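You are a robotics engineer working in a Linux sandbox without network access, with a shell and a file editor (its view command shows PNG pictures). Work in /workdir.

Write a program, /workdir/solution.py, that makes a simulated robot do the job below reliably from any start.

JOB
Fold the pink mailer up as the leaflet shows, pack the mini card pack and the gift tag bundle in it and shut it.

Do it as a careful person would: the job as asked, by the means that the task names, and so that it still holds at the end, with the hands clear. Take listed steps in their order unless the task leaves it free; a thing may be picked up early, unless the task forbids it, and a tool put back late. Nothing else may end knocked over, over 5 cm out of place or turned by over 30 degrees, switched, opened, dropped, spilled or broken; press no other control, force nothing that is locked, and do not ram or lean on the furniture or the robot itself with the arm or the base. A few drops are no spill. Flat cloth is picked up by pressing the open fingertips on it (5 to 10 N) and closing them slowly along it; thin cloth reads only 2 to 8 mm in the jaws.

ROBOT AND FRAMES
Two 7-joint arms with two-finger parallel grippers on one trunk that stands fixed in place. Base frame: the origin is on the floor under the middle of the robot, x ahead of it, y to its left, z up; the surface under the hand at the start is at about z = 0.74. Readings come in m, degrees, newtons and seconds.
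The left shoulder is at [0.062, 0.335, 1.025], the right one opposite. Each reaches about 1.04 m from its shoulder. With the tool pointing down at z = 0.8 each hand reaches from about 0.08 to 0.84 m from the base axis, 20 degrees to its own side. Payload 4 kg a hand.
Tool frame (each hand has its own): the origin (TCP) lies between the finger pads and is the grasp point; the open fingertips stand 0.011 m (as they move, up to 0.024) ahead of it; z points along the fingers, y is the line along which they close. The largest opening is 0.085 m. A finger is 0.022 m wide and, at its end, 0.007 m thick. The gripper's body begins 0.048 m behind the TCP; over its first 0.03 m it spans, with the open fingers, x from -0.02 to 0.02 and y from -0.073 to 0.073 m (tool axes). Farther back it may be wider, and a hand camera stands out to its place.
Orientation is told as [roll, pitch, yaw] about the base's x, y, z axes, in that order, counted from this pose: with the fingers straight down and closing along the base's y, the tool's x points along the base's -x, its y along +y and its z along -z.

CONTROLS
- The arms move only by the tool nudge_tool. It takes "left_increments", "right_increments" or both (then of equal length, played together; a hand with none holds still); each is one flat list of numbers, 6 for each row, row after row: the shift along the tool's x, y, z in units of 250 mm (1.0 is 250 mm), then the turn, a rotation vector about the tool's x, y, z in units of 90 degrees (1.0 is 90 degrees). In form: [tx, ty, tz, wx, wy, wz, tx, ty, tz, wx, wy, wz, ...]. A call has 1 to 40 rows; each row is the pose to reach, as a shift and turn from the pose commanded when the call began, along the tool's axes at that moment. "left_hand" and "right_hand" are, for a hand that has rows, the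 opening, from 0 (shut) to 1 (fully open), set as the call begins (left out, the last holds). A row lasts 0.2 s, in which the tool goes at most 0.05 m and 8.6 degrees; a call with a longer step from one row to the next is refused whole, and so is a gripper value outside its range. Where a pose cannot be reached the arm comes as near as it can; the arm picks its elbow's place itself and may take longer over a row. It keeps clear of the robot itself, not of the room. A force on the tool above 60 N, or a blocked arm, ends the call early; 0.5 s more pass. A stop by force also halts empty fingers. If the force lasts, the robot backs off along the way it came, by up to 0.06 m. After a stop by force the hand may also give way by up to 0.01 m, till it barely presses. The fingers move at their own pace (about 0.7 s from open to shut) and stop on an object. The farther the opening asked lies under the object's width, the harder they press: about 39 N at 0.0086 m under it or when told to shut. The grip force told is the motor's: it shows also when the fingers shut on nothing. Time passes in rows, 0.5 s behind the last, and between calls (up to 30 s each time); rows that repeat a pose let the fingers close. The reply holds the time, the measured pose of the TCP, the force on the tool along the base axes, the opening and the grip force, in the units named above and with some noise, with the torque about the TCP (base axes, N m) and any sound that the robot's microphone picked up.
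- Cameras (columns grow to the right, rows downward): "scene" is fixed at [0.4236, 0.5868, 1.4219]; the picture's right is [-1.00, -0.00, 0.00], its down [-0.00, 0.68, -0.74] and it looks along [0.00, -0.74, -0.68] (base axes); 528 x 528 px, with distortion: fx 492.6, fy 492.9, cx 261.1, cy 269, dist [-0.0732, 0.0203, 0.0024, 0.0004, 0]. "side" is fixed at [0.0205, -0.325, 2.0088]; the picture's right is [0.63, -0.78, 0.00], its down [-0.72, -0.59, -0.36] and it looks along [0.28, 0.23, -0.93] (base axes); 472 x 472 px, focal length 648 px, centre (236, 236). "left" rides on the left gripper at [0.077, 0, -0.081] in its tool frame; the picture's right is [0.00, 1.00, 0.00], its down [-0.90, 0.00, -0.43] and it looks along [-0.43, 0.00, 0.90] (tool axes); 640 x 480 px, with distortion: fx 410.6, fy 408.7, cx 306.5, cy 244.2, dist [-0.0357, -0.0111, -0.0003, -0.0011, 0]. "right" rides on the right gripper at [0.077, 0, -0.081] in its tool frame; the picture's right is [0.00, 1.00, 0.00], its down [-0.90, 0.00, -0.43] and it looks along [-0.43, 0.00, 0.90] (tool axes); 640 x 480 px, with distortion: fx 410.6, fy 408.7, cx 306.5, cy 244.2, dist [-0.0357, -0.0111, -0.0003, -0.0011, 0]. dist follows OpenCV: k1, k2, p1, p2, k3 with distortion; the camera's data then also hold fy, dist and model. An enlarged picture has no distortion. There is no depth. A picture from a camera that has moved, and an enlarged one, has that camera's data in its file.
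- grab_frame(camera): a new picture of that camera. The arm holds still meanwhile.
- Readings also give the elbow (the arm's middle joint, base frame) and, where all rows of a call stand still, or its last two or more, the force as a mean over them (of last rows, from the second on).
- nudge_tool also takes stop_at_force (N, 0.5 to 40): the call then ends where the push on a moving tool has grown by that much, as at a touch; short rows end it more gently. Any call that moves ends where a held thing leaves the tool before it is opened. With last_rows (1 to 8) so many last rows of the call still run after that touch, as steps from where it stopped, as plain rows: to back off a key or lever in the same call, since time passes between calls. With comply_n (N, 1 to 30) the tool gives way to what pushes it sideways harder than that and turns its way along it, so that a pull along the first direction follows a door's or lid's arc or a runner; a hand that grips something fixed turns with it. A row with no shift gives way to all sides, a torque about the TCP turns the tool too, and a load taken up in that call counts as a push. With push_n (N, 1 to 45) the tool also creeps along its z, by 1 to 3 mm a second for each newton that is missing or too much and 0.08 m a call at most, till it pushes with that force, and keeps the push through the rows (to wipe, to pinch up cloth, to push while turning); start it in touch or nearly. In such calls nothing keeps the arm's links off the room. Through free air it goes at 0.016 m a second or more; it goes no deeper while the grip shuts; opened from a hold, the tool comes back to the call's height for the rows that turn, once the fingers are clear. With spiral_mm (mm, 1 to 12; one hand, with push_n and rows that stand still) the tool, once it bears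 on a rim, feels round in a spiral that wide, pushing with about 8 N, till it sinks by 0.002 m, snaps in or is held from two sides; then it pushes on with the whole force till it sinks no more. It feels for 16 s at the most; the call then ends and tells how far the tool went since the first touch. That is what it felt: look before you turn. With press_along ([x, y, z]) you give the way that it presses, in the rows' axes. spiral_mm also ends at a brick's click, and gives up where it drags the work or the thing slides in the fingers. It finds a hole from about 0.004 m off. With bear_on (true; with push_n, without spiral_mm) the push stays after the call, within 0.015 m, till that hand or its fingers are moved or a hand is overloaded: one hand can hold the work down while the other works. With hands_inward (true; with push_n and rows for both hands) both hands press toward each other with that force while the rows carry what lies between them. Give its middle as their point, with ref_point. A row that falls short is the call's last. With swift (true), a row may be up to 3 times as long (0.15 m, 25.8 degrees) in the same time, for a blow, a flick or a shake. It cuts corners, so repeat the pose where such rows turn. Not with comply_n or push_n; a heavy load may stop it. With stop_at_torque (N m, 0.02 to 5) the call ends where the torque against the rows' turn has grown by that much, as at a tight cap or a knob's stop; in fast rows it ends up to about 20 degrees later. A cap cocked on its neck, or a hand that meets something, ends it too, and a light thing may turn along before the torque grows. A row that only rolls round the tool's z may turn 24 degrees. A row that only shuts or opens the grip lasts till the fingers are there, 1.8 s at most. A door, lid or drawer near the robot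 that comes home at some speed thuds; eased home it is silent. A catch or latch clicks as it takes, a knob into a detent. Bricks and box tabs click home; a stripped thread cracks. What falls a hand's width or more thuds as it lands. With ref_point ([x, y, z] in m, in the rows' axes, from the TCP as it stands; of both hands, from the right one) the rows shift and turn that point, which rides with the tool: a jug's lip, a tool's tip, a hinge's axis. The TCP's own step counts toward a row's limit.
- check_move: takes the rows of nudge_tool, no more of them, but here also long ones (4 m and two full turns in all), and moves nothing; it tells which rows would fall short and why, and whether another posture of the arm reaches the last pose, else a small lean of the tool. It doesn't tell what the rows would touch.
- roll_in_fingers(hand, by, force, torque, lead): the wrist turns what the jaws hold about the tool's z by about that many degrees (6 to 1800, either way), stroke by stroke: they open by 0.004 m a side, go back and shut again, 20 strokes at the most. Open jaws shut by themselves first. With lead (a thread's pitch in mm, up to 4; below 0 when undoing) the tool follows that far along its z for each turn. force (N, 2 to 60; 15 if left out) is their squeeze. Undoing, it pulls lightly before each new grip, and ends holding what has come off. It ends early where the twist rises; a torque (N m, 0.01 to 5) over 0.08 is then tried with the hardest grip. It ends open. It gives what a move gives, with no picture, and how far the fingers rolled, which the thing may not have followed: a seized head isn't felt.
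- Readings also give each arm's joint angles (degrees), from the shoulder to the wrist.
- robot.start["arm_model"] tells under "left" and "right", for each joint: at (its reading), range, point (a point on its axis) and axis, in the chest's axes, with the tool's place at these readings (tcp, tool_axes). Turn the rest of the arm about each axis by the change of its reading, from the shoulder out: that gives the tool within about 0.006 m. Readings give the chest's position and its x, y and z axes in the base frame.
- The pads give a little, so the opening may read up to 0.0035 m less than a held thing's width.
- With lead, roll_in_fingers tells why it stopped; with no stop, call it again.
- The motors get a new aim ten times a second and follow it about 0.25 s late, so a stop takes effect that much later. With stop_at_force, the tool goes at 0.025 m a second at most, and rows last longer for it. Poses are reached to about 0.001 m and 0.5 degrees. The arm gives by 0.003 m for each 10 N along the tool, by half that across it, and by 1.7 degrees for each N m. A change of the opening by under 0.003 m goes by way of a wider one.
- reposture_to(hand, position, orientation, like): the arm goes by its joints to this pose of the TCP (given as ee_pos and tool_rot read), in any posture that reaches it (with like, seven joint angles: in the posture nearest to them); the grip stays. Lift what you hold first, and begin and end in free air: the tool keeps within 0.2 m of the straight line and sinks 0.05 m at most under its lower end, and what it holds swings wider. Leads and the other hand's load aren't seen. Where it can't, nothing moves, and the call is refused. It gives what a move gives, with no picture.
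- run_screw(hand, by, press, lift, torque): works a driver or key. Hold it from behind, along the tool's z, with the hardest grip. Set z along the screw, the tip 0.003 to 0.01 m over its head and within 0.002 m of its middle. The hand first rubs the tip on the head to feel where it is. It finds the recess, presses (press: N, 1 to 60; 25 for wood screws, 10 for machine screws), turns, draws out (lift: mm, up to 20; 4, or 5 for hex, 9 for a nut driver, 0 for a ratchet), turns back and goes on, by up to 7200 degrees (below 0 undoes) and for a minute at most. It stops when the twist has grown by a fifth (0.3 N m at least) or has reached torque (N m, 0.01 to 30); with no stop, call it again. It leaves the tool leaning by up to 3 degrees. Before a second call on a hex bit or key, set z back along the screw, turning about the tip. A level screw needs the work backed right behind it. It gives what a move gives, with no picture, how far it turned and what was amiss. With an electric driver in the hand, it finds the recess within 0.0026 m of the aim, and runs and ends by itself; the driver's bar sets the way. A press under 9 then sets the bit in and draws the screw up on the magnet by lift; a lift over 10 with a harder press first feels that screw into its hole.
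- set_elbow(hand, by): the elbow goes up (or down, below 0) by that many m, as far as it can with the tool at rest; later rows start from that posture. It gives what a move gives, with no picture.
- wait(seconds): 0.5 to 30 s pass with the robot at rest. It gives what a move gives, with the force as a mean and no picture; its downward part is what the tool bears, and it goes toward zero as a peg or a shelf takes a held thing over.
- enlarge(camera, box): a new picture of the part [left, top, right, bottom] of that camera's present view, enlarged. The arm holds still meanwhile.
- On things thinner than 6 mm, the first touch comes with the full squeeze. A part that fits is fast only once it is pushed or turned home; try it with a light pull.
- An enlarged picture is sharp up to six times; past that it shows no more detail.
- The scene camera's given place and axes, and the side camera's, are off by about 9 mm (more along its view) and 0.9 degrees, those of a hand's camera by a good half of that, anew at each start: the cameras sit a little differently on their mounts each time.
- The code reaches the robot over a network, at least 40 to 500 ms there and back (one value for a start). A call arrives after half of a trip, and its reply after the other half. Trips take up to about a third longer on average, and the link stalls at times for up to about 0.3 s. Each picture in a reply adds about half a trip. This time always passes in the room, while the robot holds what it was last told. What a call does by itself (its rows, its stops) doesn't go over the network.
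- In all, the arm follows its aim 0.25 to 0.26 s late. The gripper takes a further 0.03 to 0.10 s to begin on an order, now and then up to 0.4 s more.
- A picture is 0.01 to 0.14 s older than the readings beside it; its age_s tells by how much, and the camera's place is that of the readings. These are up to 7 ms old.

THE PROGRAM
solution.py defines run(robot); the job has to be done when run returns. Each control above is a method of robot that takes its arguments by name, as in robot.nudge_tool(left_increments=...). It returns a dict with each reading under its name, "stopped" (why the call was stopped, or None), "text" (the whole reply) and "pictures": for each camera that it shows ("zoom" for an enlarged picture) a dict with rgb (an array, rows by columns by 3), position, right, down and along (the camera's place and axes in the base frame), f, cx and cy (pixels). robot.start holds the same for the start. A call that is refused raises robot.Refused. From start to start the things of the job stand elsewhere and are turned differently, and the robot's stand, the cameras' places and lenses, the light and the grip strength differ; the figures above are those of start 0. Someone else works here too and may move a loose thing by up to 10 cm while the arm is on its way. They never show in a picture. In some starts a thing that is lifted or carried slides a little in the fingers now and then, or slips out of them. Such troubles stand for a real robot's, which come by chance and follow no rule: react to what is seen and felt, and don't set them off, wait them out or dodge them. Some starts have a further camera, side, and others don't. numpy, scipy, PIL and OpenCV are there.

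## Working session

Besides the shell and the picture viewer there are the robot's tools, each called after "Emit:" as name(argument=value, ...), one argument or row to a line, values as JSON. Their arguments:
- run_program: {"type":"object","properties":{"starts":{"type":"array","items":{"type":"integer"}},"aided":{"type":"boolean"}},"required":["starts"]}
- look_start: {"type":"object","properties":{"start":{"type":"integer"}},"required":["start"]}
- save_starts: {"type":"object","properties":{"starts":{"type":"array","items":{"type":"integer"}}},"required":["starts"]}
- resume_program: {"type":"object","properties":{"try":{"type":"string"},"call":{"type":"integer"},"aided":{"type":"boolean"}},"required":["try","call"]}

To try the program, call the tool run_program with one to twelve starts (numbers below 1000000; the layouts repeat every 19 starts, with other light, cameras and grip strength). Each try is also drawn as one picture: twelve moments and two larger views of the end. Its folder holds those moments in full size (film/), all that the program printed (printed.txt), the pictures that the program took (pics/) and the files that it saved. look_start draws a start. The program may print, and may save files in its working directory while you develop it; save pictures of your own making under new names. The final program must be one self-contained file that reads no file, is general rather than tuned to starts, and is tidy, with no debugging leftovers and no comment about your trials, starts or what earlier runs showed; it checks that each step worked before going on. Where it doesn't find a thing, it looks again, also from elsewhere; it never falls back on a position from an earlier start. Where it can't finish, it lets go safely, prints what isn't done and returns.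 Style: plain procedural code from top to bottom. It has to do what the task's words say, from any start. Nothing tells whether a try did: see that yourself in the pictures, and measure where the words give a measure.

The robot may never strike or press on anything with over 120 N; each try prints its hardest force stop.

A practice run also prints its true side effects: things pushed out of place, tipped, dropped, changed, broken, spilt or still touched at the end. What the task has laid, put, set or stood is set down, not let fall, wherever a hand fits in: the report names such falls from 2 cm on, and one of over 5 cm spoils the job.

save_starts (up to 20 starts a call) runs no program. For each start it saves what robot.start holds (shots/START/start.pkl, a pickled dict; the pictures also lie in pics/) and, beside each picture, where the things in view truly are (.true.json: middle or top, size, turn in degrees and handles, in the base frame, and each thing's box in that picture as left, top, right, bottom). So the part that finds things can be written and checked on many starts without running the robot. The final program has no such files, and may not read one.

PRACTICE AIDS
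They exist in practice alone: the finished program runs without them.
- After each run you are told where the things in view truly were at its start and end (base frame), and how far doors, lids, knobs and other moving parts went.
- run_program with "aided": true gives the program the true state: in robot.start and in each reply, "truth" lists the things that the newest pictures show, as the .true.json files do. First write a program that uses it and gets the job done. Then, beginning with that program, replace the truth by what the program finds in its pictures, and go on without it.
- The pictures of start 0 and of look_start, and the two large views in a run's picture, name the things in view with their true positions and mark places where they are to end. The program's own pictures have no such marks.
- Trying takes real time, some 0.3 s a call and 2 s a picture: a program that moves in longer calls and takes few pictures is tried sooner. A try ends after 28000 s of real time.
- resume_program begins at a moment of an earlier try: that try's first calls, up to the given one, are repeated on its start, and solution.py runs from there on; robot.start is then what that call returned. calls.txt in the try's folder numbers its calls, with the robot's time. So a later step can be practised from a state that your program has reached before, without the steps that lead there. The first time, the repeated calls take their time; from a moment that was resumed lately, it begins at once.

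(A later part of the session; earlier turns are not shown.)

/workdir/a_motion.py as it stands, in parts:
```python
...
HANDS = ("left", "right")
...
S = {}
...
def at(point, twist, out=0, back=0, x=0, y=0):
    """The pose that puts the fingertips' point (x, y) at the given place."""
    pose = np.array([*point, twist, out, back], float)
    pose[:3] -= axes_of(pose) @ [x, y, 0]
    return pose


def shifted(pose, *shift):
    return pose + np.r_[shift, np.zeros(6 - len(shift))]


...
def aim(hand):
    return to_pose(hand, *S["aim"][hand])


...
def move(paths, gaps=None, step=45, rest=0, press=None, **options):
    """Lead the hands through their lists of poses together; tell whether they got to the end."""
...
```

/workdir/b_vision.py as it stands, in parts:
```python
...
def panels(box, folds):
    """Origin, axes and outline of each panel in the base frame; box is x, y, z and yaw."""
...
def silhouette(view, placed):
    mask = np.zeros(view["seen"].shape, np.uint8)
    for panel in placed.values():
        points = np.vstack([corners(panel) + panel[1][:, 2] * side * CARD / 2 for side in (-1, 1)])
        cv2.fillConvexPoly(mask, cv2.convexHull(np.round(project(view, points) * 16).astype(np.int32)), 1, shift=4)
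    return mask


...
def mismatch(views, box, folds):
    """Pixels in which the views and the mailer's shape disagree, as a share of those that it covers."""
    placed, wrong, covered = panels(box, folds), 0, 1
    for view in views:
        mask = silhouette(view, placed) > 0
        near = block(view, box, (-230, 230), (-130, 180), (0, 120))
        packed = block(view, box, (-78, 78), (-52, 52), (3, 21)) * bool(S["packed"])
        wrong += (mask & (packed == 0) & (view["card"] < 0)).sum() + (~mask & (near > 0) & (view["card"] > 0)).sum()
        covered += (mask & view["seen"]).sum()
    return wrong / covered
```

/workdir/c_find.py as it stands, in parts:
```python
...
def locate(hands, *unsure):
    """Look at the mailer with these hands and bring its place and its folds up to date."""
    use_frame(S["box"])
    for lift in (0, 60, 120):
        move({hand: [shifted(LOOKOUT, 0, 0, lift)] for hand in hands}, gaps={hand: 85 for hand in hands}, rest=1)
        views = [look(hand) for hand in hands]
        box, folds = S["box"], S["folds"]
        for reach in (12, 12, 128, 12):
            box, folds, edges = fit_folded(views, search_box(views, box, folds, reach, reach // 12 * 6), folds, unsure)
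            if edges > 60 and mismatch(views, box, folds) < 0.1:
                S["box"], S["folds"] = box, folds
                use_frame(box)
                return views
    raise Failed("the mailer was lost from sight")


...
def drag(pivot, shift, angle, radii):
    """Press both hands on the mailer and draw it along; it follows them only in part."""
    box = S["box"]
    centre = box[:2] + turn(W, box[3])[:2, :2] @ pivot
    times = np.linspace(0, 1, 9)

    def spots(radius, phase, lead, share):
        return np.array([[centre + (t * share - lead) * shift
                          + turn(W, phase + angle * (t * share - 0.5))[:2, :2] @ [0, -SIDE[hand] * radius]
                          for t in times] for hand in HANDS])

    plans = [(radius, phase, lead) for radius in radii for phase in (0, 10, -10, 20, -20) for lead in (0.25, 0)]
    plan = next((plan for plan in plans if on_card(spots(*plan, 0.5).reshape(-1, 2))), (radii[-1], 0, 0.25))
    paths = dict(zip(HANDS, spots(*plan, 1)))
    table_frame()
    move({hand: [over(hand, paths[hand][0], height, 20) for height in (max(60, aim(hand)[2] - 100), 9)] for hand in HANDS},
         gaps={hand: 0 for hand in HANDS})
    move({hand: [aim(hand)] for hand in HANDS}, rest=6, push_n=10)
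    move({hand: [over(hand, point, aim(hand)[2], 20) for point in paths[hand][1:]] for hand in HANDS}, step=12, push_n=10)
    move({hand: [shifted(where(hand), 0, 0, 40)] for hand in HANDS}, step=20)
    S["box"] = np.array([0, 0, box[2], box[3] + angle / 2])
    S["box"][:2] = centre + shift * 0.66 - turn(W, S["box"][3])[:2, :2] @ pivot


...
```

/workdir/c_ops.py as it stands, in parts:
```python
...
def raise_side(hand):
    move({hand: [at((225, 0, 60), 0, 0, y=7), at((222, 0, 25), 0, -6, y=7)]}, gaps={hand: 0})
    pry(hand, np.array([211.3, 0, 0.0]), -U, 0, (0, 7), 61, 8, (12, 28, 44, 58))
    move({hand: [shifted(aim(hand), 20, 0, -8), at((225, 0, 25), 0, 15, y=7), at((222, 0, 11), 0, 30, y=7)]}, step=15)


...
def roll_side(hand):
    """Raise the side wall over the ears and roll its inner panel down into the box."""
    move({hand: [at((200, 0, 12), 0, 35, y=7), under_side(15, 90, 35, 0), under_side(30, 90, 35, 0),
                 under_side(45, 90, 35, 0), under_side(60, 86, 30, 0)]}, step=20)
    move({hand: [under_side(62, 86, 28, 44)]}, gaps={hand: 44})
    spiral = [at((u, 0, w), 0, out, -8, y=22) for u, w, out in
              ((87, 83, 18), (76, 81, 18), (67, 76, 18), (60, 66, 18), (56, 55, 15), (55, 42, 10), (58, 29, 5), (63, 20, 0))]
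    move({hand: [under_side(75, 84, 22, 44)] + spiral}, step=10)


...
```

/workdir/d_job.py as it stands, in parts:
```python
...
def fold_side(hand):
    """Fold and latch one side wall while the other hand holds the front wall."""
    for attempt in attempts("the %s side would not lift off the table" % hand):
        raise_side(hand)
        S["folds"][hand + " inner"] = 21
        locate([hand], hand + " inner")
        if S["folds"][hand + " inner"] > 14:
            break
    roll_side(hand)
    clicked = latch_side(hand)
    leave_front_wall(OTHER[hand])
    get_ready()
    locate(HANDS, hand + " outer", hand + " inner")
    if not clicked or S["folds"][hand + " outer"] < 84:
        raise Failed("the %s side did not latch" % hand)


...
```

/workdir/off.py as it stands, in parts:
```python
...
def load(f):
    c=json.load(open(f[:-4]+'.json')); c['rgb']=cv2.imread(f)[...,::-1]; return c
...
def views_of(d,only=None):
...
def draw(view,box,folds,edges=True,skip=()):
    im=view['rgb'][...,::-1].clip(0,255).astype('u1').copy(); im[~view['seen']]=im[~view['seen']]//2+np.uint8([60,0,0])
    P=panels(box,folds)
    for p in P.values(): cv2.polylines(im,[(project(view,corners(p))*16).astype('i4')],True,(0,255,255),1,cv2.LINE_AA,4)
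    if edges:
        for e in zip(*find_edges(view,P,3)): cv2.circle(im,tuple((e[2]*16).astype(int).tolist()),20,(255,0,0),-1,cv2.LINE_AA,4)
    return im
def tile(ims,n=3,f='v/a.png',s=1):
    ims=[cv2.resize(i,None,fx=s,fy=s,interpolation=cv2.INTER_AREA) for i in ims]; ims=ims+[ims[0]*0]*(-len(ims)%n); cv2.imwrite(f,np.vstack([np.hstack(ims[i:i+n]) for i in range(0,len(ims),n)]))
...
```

Emit:
run_program(
  starts=[0,2,3,8,11,16],
  aided=true,
)

```text
start 0: the program ran to its end; ended at 406 s after 216 calls; force stops 0; side effects: none; picture: runs/050_start0/film.png
truly, at the start (base frame, m): pink mailer middle [0.383, -0.1, 0.741], turned -101.0 degrees; mini card pack middle [0.458, 0.218, 0.749], turned 52.0 degrees; pink mailer inside top [0.387, -0.101, 0.743], turned -101.0 degrees; gift tag bundle middle [0.439, -0.39, 0.749], turned 19.0 degrees; pink mailer right back ear middle [0.443, -0.222, 0.741], turned to 0.0 degrees (shut 90.0, open 0.0); pink mailer right lid wing middle [0.527, -0.229, 0.741], turned to 0.0 degrees (shut 90.0, open 0.0); pink mailer right inner wall middle [0.348, -0.28, 0.741], turned to 0.0 degrees (shut 90.0, open 0.0); pink mailer right wall top middle [0.354, -0.248, 0.741], turned to 0.0 degrees (shut 90.0, open 0.0); pink mailer right outer wall middle [0.361, -0.216, 0.741], turned to -0.0 degrees (shut 90.0, open 0.0); pink mailer left back ear middle [0.485, -0.009, 0.741], turned to 0.0 degrees (shut 90.0, open 0.0); pink mailer left lid wing middle [0.565, -0.035, 0.741], turned to 0.0 degrees (shut 90.0, open 0.0); mailer leaflet middle [0.765, -0.033, 0.873], turned -98.0 degrees; pink mailer left inner wall middle [0.419, 0.08, 0.741], turned to 0.0 degrees (shut 90.0, open 0.0); pink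 mailer left wall top middle [0.412, 0.048, 0.741], turned to 0.0 degrees (shut 90.0, open 0.0); pink mailer left outer wall middle [0.406, 0.016, 0.741], turned to -0.0 degrees (shut 90.0, open 0.0); pink mailer back wall middle [0.465, -0.116, 0.741], turned to -0.0 degrees (shut 90.0, open 0.0)
truly, at the end (base frame, m): pink mailer middle [0.454, -0.002, 0.741], turned -90.0 degrees; mini card pack middle [0.467, 0.389, 0.749], turned 52.0 degrees; pink mailer inside top [0.458, -0.002, 0.743], turned -90.0 degrees; gift tag bundle middle [0.439, -0.39, 0.749], turned 19.0 degrees; pink mailer right lid wing middle [0.519, -0.101, 0.853], turned to 1.2 degrees (shut 90.0, open 0.0); pink mailer left lid wing middle [0.521, 0.096, 0.853], turned to 1.3 degrees (shut 90.0, open 0.0); pink mailer left inner wall middle [0.455, 0.153, 0.778], turned to 78.6 degrees (shut 90.0, open 0.0); pink mailer tuck flap middle [0.528, -0.002, 0.93], turned to -0.0 degrees (shut 90.0, open 0.0); pink mailer right back ear middle [0.488, -0.088, 0.772], turned to 87.9 degrees (shut 90.0, open 0.0); pink mailer left back ear middle [0.489, 0.084, 0.772], turned to 87.8 degrees (shut 90.0, open 0.0); pink mailer left wall top middle [0.455, 0.149, 0.748], turned to 2.8 degrees (shut 90.0, open 0.0); pink mailer right inner wall middle [0.453, -0.185, 0.742], turned to 0.1 degrees (shut 90.0, open 0.0); pink mailer right wall top middle [0.453, -0.153, 0.742], turned to -0.1 degrees (shut 90.0, open 0.0); pink mailer lid middle [0.52, -0.002, 0.852], turned to 0.8 degrees (shut 90.0, open 0.0); pink mailer right front ear middle [0.422, -0.087, 0.771], turned to 88.5 degrees (shut 90.0, open 0.0); pink mailer left front ear middle [0.423, 0.084, 0.771], turned to 89.2 degrees (shut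 90.0, open 0.0)
truly, parts that move: pink mailer right back ear turns from 90 (shut) to 0 (open) degrees: 0 at the start, -34.7 to 172 on the way, 87.9 at the end; pink mailer right lid wing turns from 90 (shut) to 0 (open) degrees: 0 at the start, 0 to 14.7 on the way, 1.2 at the end; pink mailer right inner wall turns from 90 (shut) to 0 (open) degrees: 0 at the start, 0 to 0.2 on the way, 0.1 at the end; pink mailer right wall top turns from 90 (shut) to 0 (open) degrees: 0 at the start, -0.1 to 0.2 on the way, -0.1 at the end; pink mailer right outer wall turns from 90 (shut) to 0 (open) degrees: -0 at the start, -0 to 0.8 on the way, 0.3 at the end; pink mailer left back ear turns from 90 (shut) to 0 (open) degrees: 0 at the start, -34.7 to 172 on the way, 87.8 at the end; pink mailer left lid wing turns from 90 (shut) to 0 (open) degrees: 0 at the start, 0 to 2.3 on the way, 1.3 at the end; pink mailer left inner wall turns from 90 (shut) to 0 (open) degrees: 0 at the start, 0 to 152 on the way, 78.6 at the end

start 2: the program ran to its end; ended at 366 s after 202 calls; force stops 0; side effects: none; picture: runs/050_start2/film.png
truly, at the start (base frame, m): pink mailer middle [0.487, 0.086, 0.741], turned -74.0 degrees; mini card pack middle [0.656, 0.43, 0.749], turned 143.0 degrees; pink mailer inside top [0.491, 0.087, 0.743], turned -74.0 degrees; gift tag bundle middle [0.491, -0.33, 0.749], turned -11.0 degrees; pink mailer left inner wall middle [0.436, 0.262, 0.741], turned to 0.0 degrees (shut 90.0, open 0.0); pink mailer left wall top middle [0.445, 0.231, 0.741], turned to 0.0 degrees (shut 90.0, open 0.0); pink mailer left outer wall middle [0.454, 0.199, 0.741], turned to -0.0 degrees (shut 90.0, open 0.0); pink mailer left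 back ear middle [0.536, 0.214, 0.741], turned to 0.0 degrees (shut 90.0, open 0.0); pink mailer right front ear middle [0.439, -0.041, 0.741], turned to -0.0 degrees (shut 90.0, open 0.0); pink mailer right inner wall middle [0.539, -0.089, 0.741], turned to 0.0 degrees (shut 90.0, open 0.0); pink mailer right wall top middle [0.53, -0.059, 0.741], turned to 0.0 degrees (shut 90.0, open 0.0); pink mailer left front ear middle [0.378, 0.167, 0.741], turned to -0.0 degrees (shut 90.0, open 0.0); pink mailer right outer wall middle [0.52, -0.027, 0.741], turned to -0.0 degrees (shut 90.0, open 0.0); pink mailer left lid wing middle [0.619, 0.228, 0.741], turned to 0.0 degrees (shut 90.0, open 0.0); pink mailer front wall middle [0.407, 0.063, 0.741], turned to 0.0 degrees (shut 90.0, open 0.0); pink mailer right back ear middle [0.597, 0.005, 0.741], turned to 0.0 degrees (shut 90.0, open 0.0)
truly, at the end (base frame, m): pink mailer middle [0.437, 0.007, 0.741], turned -85.0 degrees; mini card pack middle [0.656, 0.43, 0.749], turned 143.0 degrees; pink mailer inside top [0.441, 0.007, 0.743], turned -85.0 degrees; gift tag bundle middle [0.48, -0.384, 0.749], turned -11.0 degrees; pink mailer right lid wing middle [0.51, -0.085, 0.853], turned to 2.5 degrees (shut 90.0, open 0.0); pink mailer left lid wing middle [0.493, 0.111, 0.853], turned to 1.3 degrees (shut 90.0, open 0.0); pink mailer left inner wall middle [0.421, 0.18, 0.763], turned to 45.4 degrees (shut 90.0, open 0.0); pink mailer tuck flap middle [0.51, 0.014, 0.93], turned to -0.0 degrees (shut 90.0, open 0.0); pink mailer left back ear middle [0.463, 0.099, 0.772], turned to 79.3 degrees (shut 90.0, open 0.0); pink mailer right back ear middle [0.478, -0.076, 0.772], turned to 87.6 degrees (shut 90.0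, open 0.0); pink mailer right inner wall middle [0.453, -0.175, 0.742], turned to -0.0 degrees (shut 90.0, open 0.0); pink mailer lid middle [0.502, 0.013, 0.852], turned to 0.8 degrees (shut 90.0, open 0.0); pink mailer right wall top middle [0.45, -0.143, 0.742], turned to 0.4 degrees (shut 90.0, open 0.0); pink mailer left wall top middle [0.423, 0.157, 0.742], turned to 0.8 degrees (shut 90.0, open 0.0); pink mailer right front ear middle [0.413, -0.082, 0.771], turned to 86.6 degrees (shut 90.0, open 0.0); pink mailer left front ear middle [0.398, 0.09, 0.771], turned to 87.6 degrees (shut 90.0, open 0.0)
truly, parts that move: pink mailer left inner wall turns from 90 (shut) to 0 (open) degrees: 0 at the start, 0 to 52.3 on the way, 45.4 at the end; pink mailer left wall top turns from 90 (shut) to 0 (open) degrees: 0 at the start, -0.9 to 15.1 on the way, 0.8 at the end; pink mailer left outer wall turns from 90 (shut) to 0 (open) degrees: -0 at the start, -0.1 to 3.7 on the way, 0.3 at the end; pink mailer left back ear turns from 90 (shut) to 0 (open) degrees: 0 at the start, -35 to 171.2 on the way, 79.3 at the end; pink mailer right front ear turns from 90 (shut) to 0 (open) degrees: -0 at the start, -52.5 to 171.1 on the way, 86.6 at the end; pink mailer right inner wall turns from 90 (shut) to 0 (open) degrees: 0 at the start, 0 to 0 on the way, -0 at the end; pink mailer right wall top turns from 90 (shut) to 0 (open) degrees: 0 at the start, 0 to 0.6 on the way, 0.4 at the end; pink mailer left front ear turns from 90 (shut) to 0 (open) degrees: -0 at the start, -52.5 to 172 on the way, 87.6 at the end

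start 3: the program ran to its end; ended at 428 s after 219 calls; force stops 0; side effects: none; picture: runs/050_start3/film.png
truly, at the start (base frame, m): pink mailer middle [0.478, -0.097, 0.741], turned -58.0 degrees; mini card pack middle [0.358, 0.314, 0.749], turned -133.0 degrees; pink mailer inside top [0.482, -0.095, 0.743], turned -58.0 degrees; gift tag bundle middle [0.46, -0.333, 0.749], turned -111.0 degrees; pink mailer left lid wing middle [0.565, 0.076, 0.741], turned to 0.0 degrees (shut 90.0, open 0.0); pink mailer left back ear middle [0.489, 0.039, 0.741], turned to 0.0 degrees (shut 90.0, open 0.0); pink mailer lid middle [0.618, -0.008, 0.741], turned to -0.0 degrees (shut 90.0, open 0.0); pink mailer back wall middle [0.549, -0.052, 0.741], turned to -0.0 degrees (shut 90.0, open 0.0); pink mailer left outer wall middle [0.415, 0.003, 0.741], turned to -0.0 degrees (shut 90.0, open 0.0); pink mailer left wall top middle [0.397, 0.031, 0.741], turned to 0.0 degrees (shut 90.0, open 0.0); pink mailer left inner wall middle [0.38, 0.058, 0.741], turned to 0.0 degrees (shut 90.0, open 0.0); pink mailer tuck flap middle [0.684, 0.034, 0.741], turned to -0.0 degrees (shut 90.0, open 0.0); pink mailer right front ear middle [0.467, -0.232, 0.741], turned to -0.0 degrees (shut 90.0, open 0.0); pink mailer right outer wall middle [0.542, -0.196, 0.741], turned to -0.0 degrees (shut 90.0, open 0.0); pink mailer right wall top middle [0.559, -0.224, 0.741], turned to 0.0 degrees (shut 90.0, open 0.0); pink mailer right inner wall middle [0.577, -0.251, 0.741], turned to 0.0 degrees (shut 90.0, open 0.0)
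truly, at the end (base frame, m): pink mailer middle [0.45, -0.001, 0.741], turned -89.0 degrees; mini card pack middle [0.363, 0.392, 0.749], turned -133.0 degrees; pink mailer inside top [0.454, -0.001, 0.743], turned -89.0 degrees; gift tag bundle middle [0.45, -0.399, 0.749], turned -110.0 degrees; pink mailer left lid wing middle [0.512, 0.099, 0.853], turned to 1.2 degrees (shut 90.0, open 0.0); pink mailer right lid wing middle [0.517, -0.098, 0.853], turned to 1.2 degrees (shut 90.0, open 0.0); pink mailer left inner wall middle [0.446, 0.169, 0.769], turned to 51.9 degrees (shut 90.0, open 0.0); pink mailer tuck flap middle [0.523, 0.001, 0.93], turned to 0.0 degrees (shut 90.0, open 0.0); pink mailer left back ear middle [0.482, 0.089, 0.772], turned to 80.1 degrees (shut 90.0, open 0.0); pink mailer right back ear middle [0.486, -0.086, 0.772], turned to 88.5 degrees (shut 90.0, open 0.0); pink mailer left wall top middle [0.446, 0.15, 0.745], turned to 1.7 degrees (shut 90.0, open 0.0); pink mailer right inner wall middle [0.455, -0.184, 0.742], turned to 0.1 degrees (shut 90.0, open 0.0); pink mailer lid middle [0.515, 0.001, 0.852], turned to 0.7 degrees (shut 90.0, open 0.0); pink mailer right wall top middle [0.454, -0.152, 0.742], turned to -0.1 degrees (shut 90.0, open 0.0); pink mailer left front ear middle [0.416, 0.084, 0.771], turned to 87.9 degrees (shut 90.0, open 0.0); pink mailer right front ear middle [0.421, -0.087, 0.771], turned to 88.5 degrees (shut 90.0, open 0.0)
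truly, parts that move: pink mailer left lid wing turns from 90 (shut) to 0 (open) degrees: 0 at the start, 0 to 2.5 on the way, 1.2 at the end; pink mailer left back ear turns from 90 (shut) to 0 (open) degrees: 0 at the start, -39.8 to 169.7 on the way, 80.1 at the end; pink mailer lid turns from 90 (shut) to 0 (open) degrees: -0 at the start, -0 to 8.2 on the way, 0.7 at the end; pink mailer back wall turns from 90 (shut) to 0 (open) degrees: -0 at the start, -0.1 to 151.3 on the way, 83.9 at the end; pink mailer left outer wall turns from 90 (shut) to 0 (open) degrees: -0 at the start, -0.1 to 4 on the way, 2.7 at the end; pink mailer left wall top turns from 90 (shut) to 0 (open) degrees: 0 at the start, -0.9 to 15.5 on the way, 1.7 at the end; pink mailer left inner wall turns from 90 (shut) to 0 (open) degrees: 0 at the start, 0 to 52.1 on the way, 51.9 at the end; pink mailer tuck flap turns from 90 (shut) to 0 (open) degrees: -0 at the start, -0 to -0 on the way, 0 at the end

start 8: the program ran to its end; ended at 449 s after 223 calls; force stops 0; side effects: none; picture: runs/050_start8/film.png
truly, at the start (base frame, m): pink mailer middle [0.487, 0.004, 0.741], turned 133.0 degrees; mini card pack middle [0.381, 0.27, 0.749], turned 111.0 degrees; pink mailer inside top [0.484, 0.001, 0.743], turned 133.0 degrees; gift tag bundle middle [0.418, -0.365, 0.749], turned -138.0 degrees; pink mailer right front ear middle [0.474, 0.14, 0.741], turned to -0.0 degrees (shut 90.0, open 0.0); pink mailer left lid wing middle [0.432, -0.181, 0.741], turned to 0.0 degrees (shut 90.0, open 0.0); pink mailer left back ear middle [0.5, -0.131, 0.741], turned to 0.0 degrees (shut 90.0, open 0.0); pink mailer right wall top middle [0.385, 0.115, 0.741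], turned to 0.0 degrees (shut 90.0, open 0.0); pink mailer right inner wall middle [0.363, 0.139, 0.741], turned to 0.0 degrees (shut 90.0, open 0.0); pink mailer right outer wall middle [0.407, 0.091, 0.741], turned to -0.0 degrees (shut 90.0, open 0.0); pink mailer left inner wall middle [0.611, -0.131, 0.741], turned to 0.0 degrees (shut 90.0, open 0.0); pink mailer left wall top middle [0.589, -0.107, 0.741], turned to 0.0 degrees (shut 90.0, open 0.0); pink mailer front wall middle [0.548, 0.06, 0.741], turned to 0.0 degrees (shut 90.0, open 0.0); pink mailer left outer wall middle [0.567, -0.083, 0.741], turned to -0.0 degrees (shut 90.0, open 0.0); pink mailer lid middle [0.365, -0.108, 0.741], turned to -0.0 degrees (shut 90.0, open 0.0); pink mailer back wall middle [0.426, -0.053, 0.741], turned to -0.0 degrees (shut 90.0, open 0.0)
truly, at the end (base frame, m): pink mailer middle [0.46, -0.002, 0.741], turned -89.0 degrees; mini card pack middle [0.381, 0.398, 0.749], turned 111.0 degrees; pink mailer inside top [0.464, -0.002, 0.743], turned -89.0 degrees; gift tag bundle middle [0.418, -0.365, 0.749], turned -138.0 degrees; pink mailer right lid wing middle [0.525, -0.099, 0.853], turned to 1.2 degrees (shut 90.0, open 0.0); pink mailer left lid wing middle [0.522, 0.098, 0.853], turned to 1.2 degrees (shut 90.0, open 0.0); pink mailer left inner wall middle [0.457, 0.171, 0.764], turned to 48.8 degrees (shut 90.0, open 0.0); pink mailer tuck flap middle [0.53, -0.001, 0.93], turned to 0.0 degrees (shut 90.0, open 0.0); pink mailer right back ear middle [0.494, -0.087, 0.772], turned to 88.6 degrees (shut 90.0, open 0.0); pink mailer left back ear middle [0.492, 0.085, 0.772], turned to 88.2 degrees (shut 90.0, open 0.0); pink mailer right inner wall middle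 [0.462, -0.185, 0.742], turned to 0.1 degrees (shut 90.0, open 0.0); pink mailer lid middle [0.524, -0.001, 0.852], turned to 0.9 degrees (shut 90.0, open 0.0); pink mailer right wall top middle [0.462, -0.152, 0.742], turned to -0.1 degrees (shut 90.0, open 0.0); pink mailer left wall top middle [0.457, 0.149, 0.742], turned to 1.5 degrees (shut 90.0, open 0.0); pink mailer right front ear middle [0.429, -0.087, 0.771], turned to 90.8 degrees (shut 90.0, open 0.0); pink mailer left front ear middle [0.427, 0.083, 0.771], turned to 89.2 degrees (shut 90.0, open 0.0)
truly, parts that move: pink mailer right front ear turns from 90 (shut) to 0 (open) degrees: -0 at the start, -54.2 to 171.8 on the way, 90.8 at the end; pink mailer left lid wing turns from 90 (shut) to 0 (open) degrees: 0 at the start, 0 to 2.9 on the way, 1.2 at the end; pink mailer left back ear turns from 90 (shut) to 0 (open) degrees: 0 at the start, -38.6 to 171.6 on the way, 88.2 at the end; pink mailer right wall top turns from 90 (shut) to 0 (open) degrees: 0 at the start, -0.1 to 0.3 on the way, -0.1 at the end; pink mailer right inner wall turns from 90 (shut) to 0 (open) degrees: 0 at the start, 0 to 0.2 on the way, 0.1 at the end; pink mailer right outer wall turns from 90 (shut) to 0 (open) degrees: -0 at the start, -0.1 to 0.8 on the way, 0.5 at the end; pink mailer left inner wall turns from 90 (shut) to 0 (open) degrees: 0 at the start, 0 to 50.7 on the way, 48.8 at the end; pink mailer left wall top turns from 90 (shut) to 0 (open) degrees: 0 at the start, -0.8 to 15.8 on the way, 1.5 at the end

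start 11: the program ran to its end; ended at 378 s after 198 calls; force stops 0; side effects: none; picture: runs/050_start11/film.png
truly, at the start (base frame, m): pink mailer middle [0.505, 0.097, 0.741], turned 149.0 degrees; mini card pack middle [0.395, 0.356, 0.749], turned 141.0 degrees; pink mailer inside top [0.503, 0.094, 0.743], turned 149.0 degrees; gift tag bundle middle [0.436, -0.348, 0.749], turned -179.0 degrees; pink mailer right front ear middle [0.454, 0.224, 0.741], turned to -0.0 degrees (shut 90.0, open 0.0); pink mailer left lid wing middle [0.505, -0.096, 0.741], turned to 0.0 degrees (shut 90.0, open 0.0); pink mailer tuck flap middle [0.38, -0.112, 0.741], turned to -0.0 degrees (shut 90.0, open 0.0); pink mailer lid middle [0.42, -0.045, 0.741], turned to -0.0 degrees (shut 90.0, open 0.0); pink mailer front wall middle [0.548, 0.169, 0.741], turned to 0.0 degrees (shut 90.0, open 0.0); pink mailer right outer wall middle [0.404, 0.158, 0.741], turned to -0.0 degrees (shut 90.0, open 0.0); pink mailer right wall top middle [0.376, 0.175, 0.741], turned to 0.0 degrees (shut 90.0, open 0.0); pink mailer left back ear middle [0.556, -0.029, 0.741], turned to 0.0 degrees (shut 90.0, open 0.0); pink mailer back wall middle [0.462, 0.026, 0.741], turned to -0.0 degrees (shut 90.0, open 0.0); pink mailer right inner wall middle [0.348, 0.191, 0.741], turned to 0.0 degrees (shut 90.0, open 0.0); pink mailer right lid wing middle [0.335, 0.006, 0.741], turned to 0.0 degrees (shut 90.0, open 0.0); pink mailer right back ear middle [0.37, 0.083, 0.741], turned to 0.0 degrees (shut 90.0, open 0.0)
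truly, at the end (base frame, m): pink mailer middle [0.439, 0.01, 0.741], turned -88.0 degrees; mini card pack middle [0.395, 0.356, 0.749], turned 141.0 degrees; pink mailer inside top [0.443, 0.01, 0.743], turned -88.0 degrees; gift tag bundle middle [0.436, -0.348, 0.749], turned -179.0 degrees; pink mailer right lid wing middle [0.505, -0.086, 0.853], turned to 1.2 degrees (shut 90.0, open 0.0); pink mailer left lid wing middle [0.497, 0.111, 0.853], turned to 1.4 degrees (shut 90.0, open 0.0); pink mailer left inner wall middle [0.432, 0.167, 0.776], turned to 77.8 degrees (shut 90.0, open 0.0); pink mailer tuck flap middle [0.507, 0.013, 0.931], turned to 0.0 degrees (shut 90.0, open 0.0); pink mailer left back ear middle [0.468, 0.101, 0.771], turned to 78.6 degrees (shut 90.0, open 0.0); pink mailer right back ear middle [0.475, -0.074, 0.771], turned to 88.0 degrees (shut 90.0, open 0.0); pink mailer left wall top middle [0.432, 0.161, 0.746], turned to 2.7 degrees (shut 90.0, open 0.0); pink mailer right inner wall middle [0.447, -0.173, 0.742], turned to -0.0 degrees (shut 90.0, open 0.0); pink mailer right wall top middle [0.445, -0.14, 0.742], turned to 0.2 degrees (shut 90.0, open 0.0); pink mailer lid middle [0.501, 0.013, 0.853], turned to 0.7 degrees (shut 90.0, open 0.0); pink mailer right front ear middle [0.411, -0.077, 0.771], turned to 87.9 degrees (shut 90.0, open 0.0); pink mailer left front ear middle [0.404, 0.095, 0.771], turned to 87.9 degrees (shut 90.0, open 0.0)
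truly, parts that move: pink mailer right front ear turns from 90 (shut) to 0 (open) degrees: -0 at the start, -47.6 to 172 on the way, 87.9 at the end; pink mailer left lid wing turns from 90 (shut) to 0 (open) degrees: 0 at the start, 0 to 1.6 on the way, 1.4 at the end; pink mailer tuck flap turns from 90 (shut) to 0 (open) degrees: -0 at the start, -0 to 0.1 on the way, 0 at the end; pink mailer lid turns from 90 (shut) to 0 (open) degrees: -0 at the start, -0 to 7.9 on the way, 0.7 at the end; pink mailer front wall turns from 90 (shut) to 0 (open) degrees: 0 at the start, 0 to 151.7 on the way, 87.2 at the end; pink mailer right outer wall turns from 90 (shut) to 0 (open) degrees: -0 at the start, -0 to 0.8 on the way, 0 at the end; pink mailer right wall top turns from 90 (shut) to 0 (open) degrees: 0 at the start, 0 to 0.3 on the way, 0.2 at the end; pink mailer left back ear turns from 90 (shut) to 0 (open) degrees: 0 at the start, -40 to 172 on the way, 78.6 at the end

start 16: the program ran to its end; ended at 391 s after 219 calls; force stops 0; side effects: none; picture: runs/050_start16/film.png
truly, at the start (base frame, m): pink mailer middle [0.369, 0.012, 0.741], turned -112.0 degrees; mini card pack middle [0.339, 0.274, 0.749], turned 179.0 degrees; pink mailer inside top [0.373, 0.01, 0.743], turned -112.0 degrees; gift tag bundle middle [0.44, -0.302, 0.749], turned 82.0 degrees; pink mailer left inner wall middle [0.439, 0.181, 0.741], turned to 0.0 degrees (shut 90.0, open 0.0); pink mailer right back ear middle [0.404, -0.12, 0.741], turned to 0.0 degrees (shut 90.0, open 0.0); pink mailer right lid wing middle [0.485, -0.143, 0.741], turned to 0.0 degrees (shut 90.0, open 0.0); pink mailer left wall top middle [0.427, 0.151, 0.741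], turned to 0.0 degrees (shut 90.0, open 0.0); pink mailer left outer wall middle [0.414, 0.121, 0.741], turned to -0.0 degrees (shut 90.0, open 0.0); pink mailer left back ear middle [0.487, 0.081, 0.741], turned to 0.0 degrees (shut 90.0, open 0.0); pink mailer right wall top middle [0.312, -0.128, 0.741], turned to 0.0 degrees (shut 90.0, open 0.0); pink mailer right outer wall middle [0.324, -0.098, 0.741], turned to -0.0 degrees (shut 90.0, open 0.0); pink mailer right inner wall middle [0.299, -0.158, 0.741], turned to 0.0 degrees (shut 90.0, open 0.0); pink mailer back wall middle [0.447, -0.02, 0.741], turned to -0.0 degrees (shut 90.0, open 0.0); pink mailer lid middle [0.522, -0.051, 0.741], turned to -0.0 degrees (shut 90.0, open 0.0); pink mailer left front ear middle [0.335, 0.143, 0.741], turned to -0.0 degrees (shut 90.0, open 0.0)
truly, at the end (base frame, m): pink mailer middle [0.454, 0.0, 0.741], turned -89.0 degrees; mini card pack middle [0.329, 0.385, 0.749], turned 179.0 degrees; pink mailer inside top [0.458, 0.0, 0.743], turned -89.0 degrees; gift tag bundle middle [0.458, -0.348, 0.749], turned 73.0 degrees; pink mailer right lid wing middle [0.513, -0.098, 0.853], turned to 1.2 degrees (shut 90.0, open 0.0); pink mailer left lid wing middle [0.51, 0.099, 0.853], turned to 1.3 degrees (shut 90.0, open 0.0); pink mailer left inner wall middle [0.452, 0.154, 0.776], turned to 81.4 degrees (shut 90.0, open 0.0); pink mailer tuck flap middle [0.514, 0.001, 0.931], turned to -0.0 degrees (shut 90.0, open 0.0); pink mailer right back ear middle [0.487, -0.086, 0.771], turned to 87.9 degrees (shut 90.0, open 0.0); pink mailer left back ear middle [0.485, 0.09, 0.771], turned to 78.1 degrees (shut 90.0, open 0.0); pink mailer lid middle [0.512, 0.001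, 0.853], turned to 0.7 degrees (shut 90.0, open 0.0); pink mailer right inner wall middle [0.457, -0.183, 0.742], turned to 0.1 degrees (shut 90.0, open 0.0); pink mailer left wall top middle [0.452, 0.15, 0.747], turned to 3.6 degrees (shut 90.0, open 0.0); pink mailer right wall top middle [0.457, -0.151, 0.742], turned to -0.0 degrees (shut 90.0, open 0.0); pink mailer right front ear middle [0.424, -0.087, 0.771], turned to 85.9 degrees (shut 90.0, open 0.0); pink mailer left front ear middle [0.421, 0.089, 0.771], turned to 78.2 degrees (shut 90.0, open 0.0)
truly, parts that move: pink mailer left inner wall turns from 90 (shut) to 0 (open) degrees: 0 at the start, 0 to 153.5 on the way, 81.4 at the end; pink mailer right back ear turns from 90 (shut) to 0 (open) degrees: 0 at the start, -35 to 172 on the way, 87.9 at the end; pink mailer right lid wing turns from 90 (shut) to 0 (open) degrees: 0 at the start, 0 to 14.8 on the way, 1.2 at the end; pink mailer left wall top turns from 90 (shut) to 0 (open) degrees: 0 at the start, -0.9 to 15.9 on the way, 3.6 at the end; pink mailer left outer wall turns from 90 (shut) to 0 (open) degrees: -0 at the start, -0.1 to 11 on the way, 4.6 at the end; pink mailer left back ear turns from 90 (shut) to 0 (open) degrees: 0 at the start, -35 to 170.5 on the way, 78.1 at the end; pink mailer right wall top turns from 90 (shut) to 0 (open) degrees: 0 at the start, -0.2 to 0.4 on the way, -0 at the end; pink mailer right outer wall turns from 90 (shut) to 0 (open) degrees: -0 at the start, -0 to 0.9 on the way, 0.4 at the end
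```

```bash
cd /workdir && ./lg 6
```

```text
05:57:10
runs/050_start0
survey@8 box[383 -94 -101] err[-0.5 5.5 -0.1] foot 639 [[463 214 51] [436 -382 20]] | pick@14 w54.5 [211 456 20 52] | dr dr dr square_up@42 box[346 0 -92] err[3.9 3.7 -1.0] | calibrate@69 box[342 -3 -91] | >@72 box[342 -3 -91] m1 | square_up@72 box[342 -3 -91] | stfrwa >@86 m1 F=13 | rabawa >@103 box[333 8 -89] m1 B=44 | ovbawa >@118 m3 F=16 B=89 Lbe=-16 Rbe=-16 | dr >@125 box[392 4 -90] err[-0.6 1.2 -0.1] m2 B=86 lid=-2/1 | dr >@132 box[452 0 -90] m5 B=83 lid=0 | rafrwa >@143 box[453 0 -90] err[-0.9 1.6 -0.3] m9 F=91 Lfe=-13/-28 Rfe=-28 | foea.r >@150 box[453 0 -90] err[-1.0 1.6 -0.2] m8 F=81 B=70 Rbe=88 Lfe=-16/-28 Rfe=89 | grfrwa.r >@157 m3 F=87 Lfe=-28 | foea.l stbawa >@167 m5 B=88 Lbe=88 Lfe=89 | rasi.l >@178 m5 B=86 Li=23 | rosi.l lasi.l >@215 box[454 -1 -91] err[-0.1 1.2 -0.2] m10 B=84 Li=-52/79 Lo=16 | FAILED the left side did not latch | 216  STATE Lfe=89 Lbe=88 Lt=3 Li=79 Lw=1 Rfe=88 Rbe=88 Rw=1 | box [1.0 0.0 1.0] yaw -90.0 tilt 0
runs/050_start11
survey@8 box[504 97 149] foot 736 [[396 354 140] [430 -348 -180]] | dr dr dr dr square_up@38 box[443 -1 -92] err[-2.5 -0.7 -1.0] | calibrate@65 box[445 -1 -91] | >@68 box[445 -1 -91] m1 | square_up@68 box[445 -1 -91] | stfrwa >@82 m1 F=10 | rabawa >@99 box[439 11 -88] m1 F=13 B=45 | ovbawa >@114 m3 B=90 Lbe=-18 Rbe=-18 | rafrwa >@125 m5 F=90 Lfe=-24 Rfe=-24 | foea.r >@132 m3 F=78 B=72 Rbe=88 Rfe=88 | grfrwa.r >@139 m3 F=87 | foea.l stbawa >@149 m4 B=88 Lbe=89 Lfe=89 | rasi.l >@160 m3 B=86 Rbe=86/88 Li=24 | rosi.l lasi.l >@197 m6 Rbe=88 Li=-32/78 Lo=5 | FAILED the left side did not latch | 198  STATE Lfe=88 Lbe=79 Lt=3 Li=78 Lw=1 Rfe=88 Rbe=88 Rw=1 | box [0.0 1.0 1.0] yaw -88.0 tilt 0
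runs/050_start16
survey@8 box[371 12 -113] err[2.0 0.6 -0.1] foot 633 [[338 267 178] [440 -301 82]] | pick@14 w54.1 [281 350 20 178] | pick@24 w50.4 [293 450 22 99] | dr dr square_up@45 box[338 9 -93] err[1.4 -0.1 0.1] | calibrate@72 box[337 9 -93] | >@75 box[337 10 -93] m1 | square_up@75 box[337 10 -93] | stfrwa >@89 m1 F=11 | rabawa >@106 box[328 21 -90] m1 B=45 | ovbawa >@121 m3 F=14 B=89 Lbe=-16 Rbe=-16 | dr >@128 box[387 11 -90] m2 B=86 | dr >@135 box[450 2 -90] m2 B=83 | rafrwa >@146 box[451 1 -89] err[0.1 1.0 0.1] m5 F=91 Lfe=-13/-29 Rfe=-29 | foea.r >@153 m4 F=83 B=70 Rbe=88 Lfe=-13/-29 Rfe=86 | grfrwa.r >@160 box[455 1 -89] m2 F=87 Lfe=-25/-29 | foea.l stbawa >@170 m4 B=89 Lbe=87 Lfe=88 | rasi.l >@181 m3 B=87 Li=23 | rosi.l lasi.l >@218 m5 Li=-34/81 Lo=12 | FAILED the left side did not latch | 219  STATE Lfe=78 Lbe=78 Lt=4 Li=81 Lw=1 Rfe=86 Rbe=88 Rw=1 | box [0.0 -1.0 1.0] yaw -89.0 tilt 0
runs/050_start2
survey@8 box[494 90 -73] err[6.8 3.4 0.4] foot 832 [[662 434 143] [495 -324 -12]] | pick@14 w48.1 [336 496 19 191] | dr dr dr square_up@42 box[451 -2 -88] err[7.4 1.9 0.1] | calibrate@69 box[444 -3 -88] | >@72 box[444 -3 -88] m1 | square_up@72 box[444 -3 -88] | stfrwa >@86 m1 F=10 | rabawa >@103 box[436 8 -85] err[1.0 0.3 0.1] m1 B=45 | ovbawa >@118 m3 F=12 B=89 Lbe=-16 Rbe=-16 | rafrwa >@129 m5 F=91 lid=-2/1 Lfe=-25/-27 Rfe=-27 | foea.r >@136 box[436 8 -84] err[1.0 0.2 0.2] m3 F=83 B=70 lid=2 Rbe=88 Rfe=87 | grfrwa.r >@143 m3 F=88 Lfe=-27 | foea.l stbawa >@153 m3 B=88 Lbe=88 Lfe=91 | rasi.l >@164 m3 B=85 Li=21 | rosi.l lasi.l >@201 m3 Li=-52/45 | FAILED the left side did not latch | 202  STATE Lfe=88 Lbe=79 Li=45 Lw=1 Rfe=87 Rbe=88 Rw=2 | box [0.0 -1.0 1.0] yaw -85.0 tilt 0
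runs/050_start3
survey@8 box[473 -99 -58] err[-5.7 -2.6 -0.1] foot 691 [[358 315 -133] [454 -335 -111]] | pick@14 w54.5 [309 350 20 47] | pick@24 w48.4 [315 460 19 111] | dr dr dr square_up@52 box[396 -3 -87] err[-3.4 2.1 -1.1] | calibrate@79 box[398 -4 -86] err[-1.0 0.7 -0.1] | >@82 box[398 -4 -86] err[-1.1 0.9 -0.2] m1 | square_up@82 box[398 -4 -86] err[-1.1 0.9 -0.2] | stfrwa >@96 box[398 -3 -86] err[-1.1 0.9 -0.1] m1 F=12 | rabawa >@113 box[391 6 -84] m1 B=45 | ovbawa >@128 box[388 8 -84] err[-1.0 1.0 -0.1] m3 F=15 B=90 Lbe=-18 Rbe=-18 | dr >@135 box[449 1 -89] err[-1.1 1.3 -0.1] m2 B=85 | rafrwa >@146 box[450 1 -88] err[-1.3 1.8 -0.1] m4 F=90 Lfe=-24 Rfe=-24 | foea.r >@153 box[450 1 -88] err[-1.2 1.7 0.0] m3 F=76 B=72 lid=2 Rbe=89 Rfe=89 | grfrwa.r >@160 m3 F=88 | foea.l stbawa >@170 m4 B=89 Lbe=87 Rbe=87/89 Lfe=88 | rasi.l >@181 m4 B=87 lid=0 Li=20 | rosi.l lasi.l >@218 box[449 0 -89] err[-1.0 1.2 -0.2] m4 B=84 Rbe=89 Li=-45/52 | FAILED the left side did not latch | 219  STATE Lfe=88 Lbe=80 Lt=2 Li=52 Lw=1 Rfe=88 Rbe=88 Rw=1 | box [1.0 1.0 1.0] yaw -89.0 tilt 0
runs/050_start8
survey@8 box[489 3 135] err[2.4 -0.5 2.0] foot 725 [[378 267 110] [427 -368 -137]] | pick@14 w54.3 [259 390 20 110] | dr dr dr dr dr square_up@56 box[434 -1 -89] err[2.7 -6.4 1.4] | calibrate@83 box[432 5 -90] | >@86 box[432 6 -90] m1 | square_up@86 box[432 6 -90] | stfrwa >@100 m1 F=10 | rabawa >@117 box[423 17 -87] m1 F=12 B=45 lid=2 | ovbawa >@132 m2 B=89 Lbe=-17 Rbe=-17 | dr >@139 box[456 0 -90] m2 B=87 lid=-0 | rafrwa >@150 m5 F=91 Lfe=-13/-28 Rfe=-28 | foea.r >@157 m3 F=81 B=71 Rbe=89 Lfe=-16/-28 Rfe=91 | grfrwa.r >@164 m2 F=88 Lfe=-28 | foea.l stbawa >@174 box[460 -1 -89] err[-0.4 1.1 0.3] m3 B=89 Lbe=88 Lfe=89 | rasi.l >@185 m3 B=87 Li=24 | rosi.l lasi.l >@222 m3 Li=-51/49 | FAILED the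 left side did not latch | 223  STATE Lfe=89 Lbe=88 Lt=2 Li=49 Lw=1 Rfe=91 Rbe=89 Rw=1 | box [1.0 1.0 1.0] yaw -89.0 tilt 0
```

```bash
cd /workdir && python3 - <<'EOF'
s=open('c_ops.py').read()
s=s.replace('''    move({hand: [shifted(aim(hand), 20, 0, -8), at((225, 0, 25), 0, 15, y=7), at((222, 0, 11), 0, 30, y=7)]}, step=15)
''','''    move({hand: [shifted(aim(hand), 20, 0, -8), at((228, 0, 45), 0, 5, y=7)]}, step=15)
    S["folds"][hand + " inner"] = 21
''')
s=s.replace('''    move({hand: [at((200, 0, 12), 0, 35, y=7), under_side''','''    move({hand: [at((228, 0, 90), 0, 20, y=7), at((226, 0, 30), 0, 25, y=7)]}, gaps={hand: 0})
    move({hand: [at((222, 0, 11), 0, 30, y=7), at((200, 0, 12), 0, 35, y=7), under_side''')
open('c_ops.py','w').write(s)
s=open('d_job.py').read().replace('''        S["folds"][hand + " inner"] = 21\n''','')
open('d_job.py','w').write(s)
s=open('c_find.py').read()
s=s.replace('''for height in (max(60, aim(hand)[2] - 100), 9)] for hand in HANDS},
         gaps={hand: 0 for hand in HANDS})''','''for height in (aim(hand)[2] - 20, 9)] for hand in HANDS},
         gaps={hand: 0 for hand in HANDS})''')
open('c_find.py','w').write(s)
EOF
cat > t14.py <<'EOF'
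import sys
exec(open('off.py').read())
ims=[]
for a in sys.argv[1:]:
    r,n=a.split(':'); n=int(n); d='runs/'+r; v=views_of(d,[n])[n]; tr=pickle.load(open(d+'/trace.pkl','rb'))
    t=[t for t in tr if t['n']<=n+1][-1]; t=[u for u in tr if u['n']<=n+1 and u['n']>=n][-1]
    im=draw(v,t['box'],t['folds'],False); m=silhouette(v,panels(t['box'],t['folds']))>0
    im[m&(v['card']<0)]=(0,200,0); im[~m&(v['card']>0)]=(255,120,0); ims.append(im)
tile(ims,min(len(ims),3),s=0.75)
EOF
python3 t14.py 050_start0:143 050_start3:146 050_start0:132
```

```text
(no output)
```

View /workdir/v/a.png

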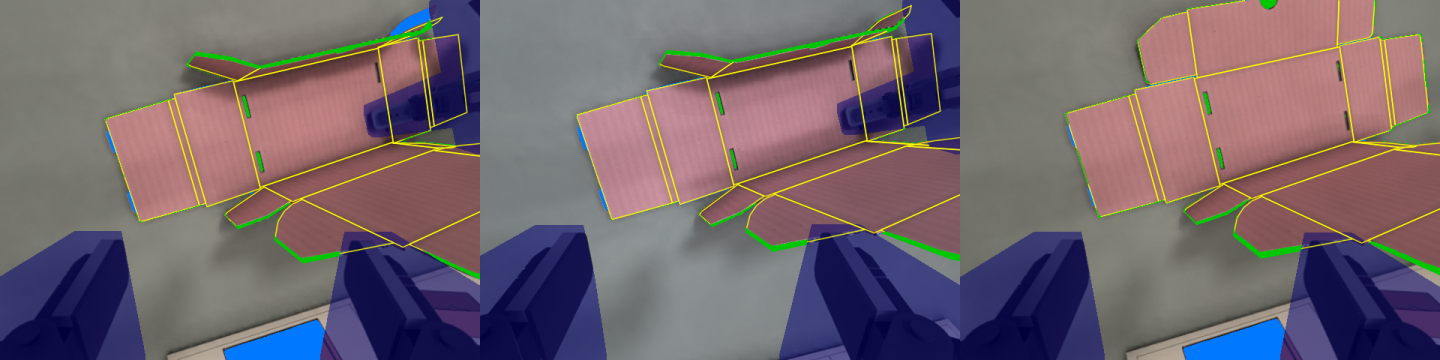

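```bash
cd /workdir && sed -i 's/near = block(view, box, (-230, 230), (-130, 180), (0, 120))/near = block(view, box, (-230, 230), (-130, 130), (0, 70))/' b_vision.py && sed -i 's/mismatch(views, box, folds) < 0.1:/mismatch(views, box, folds) < 0.12:/' c_find.py && ./mk
```

```text
(no output)
```

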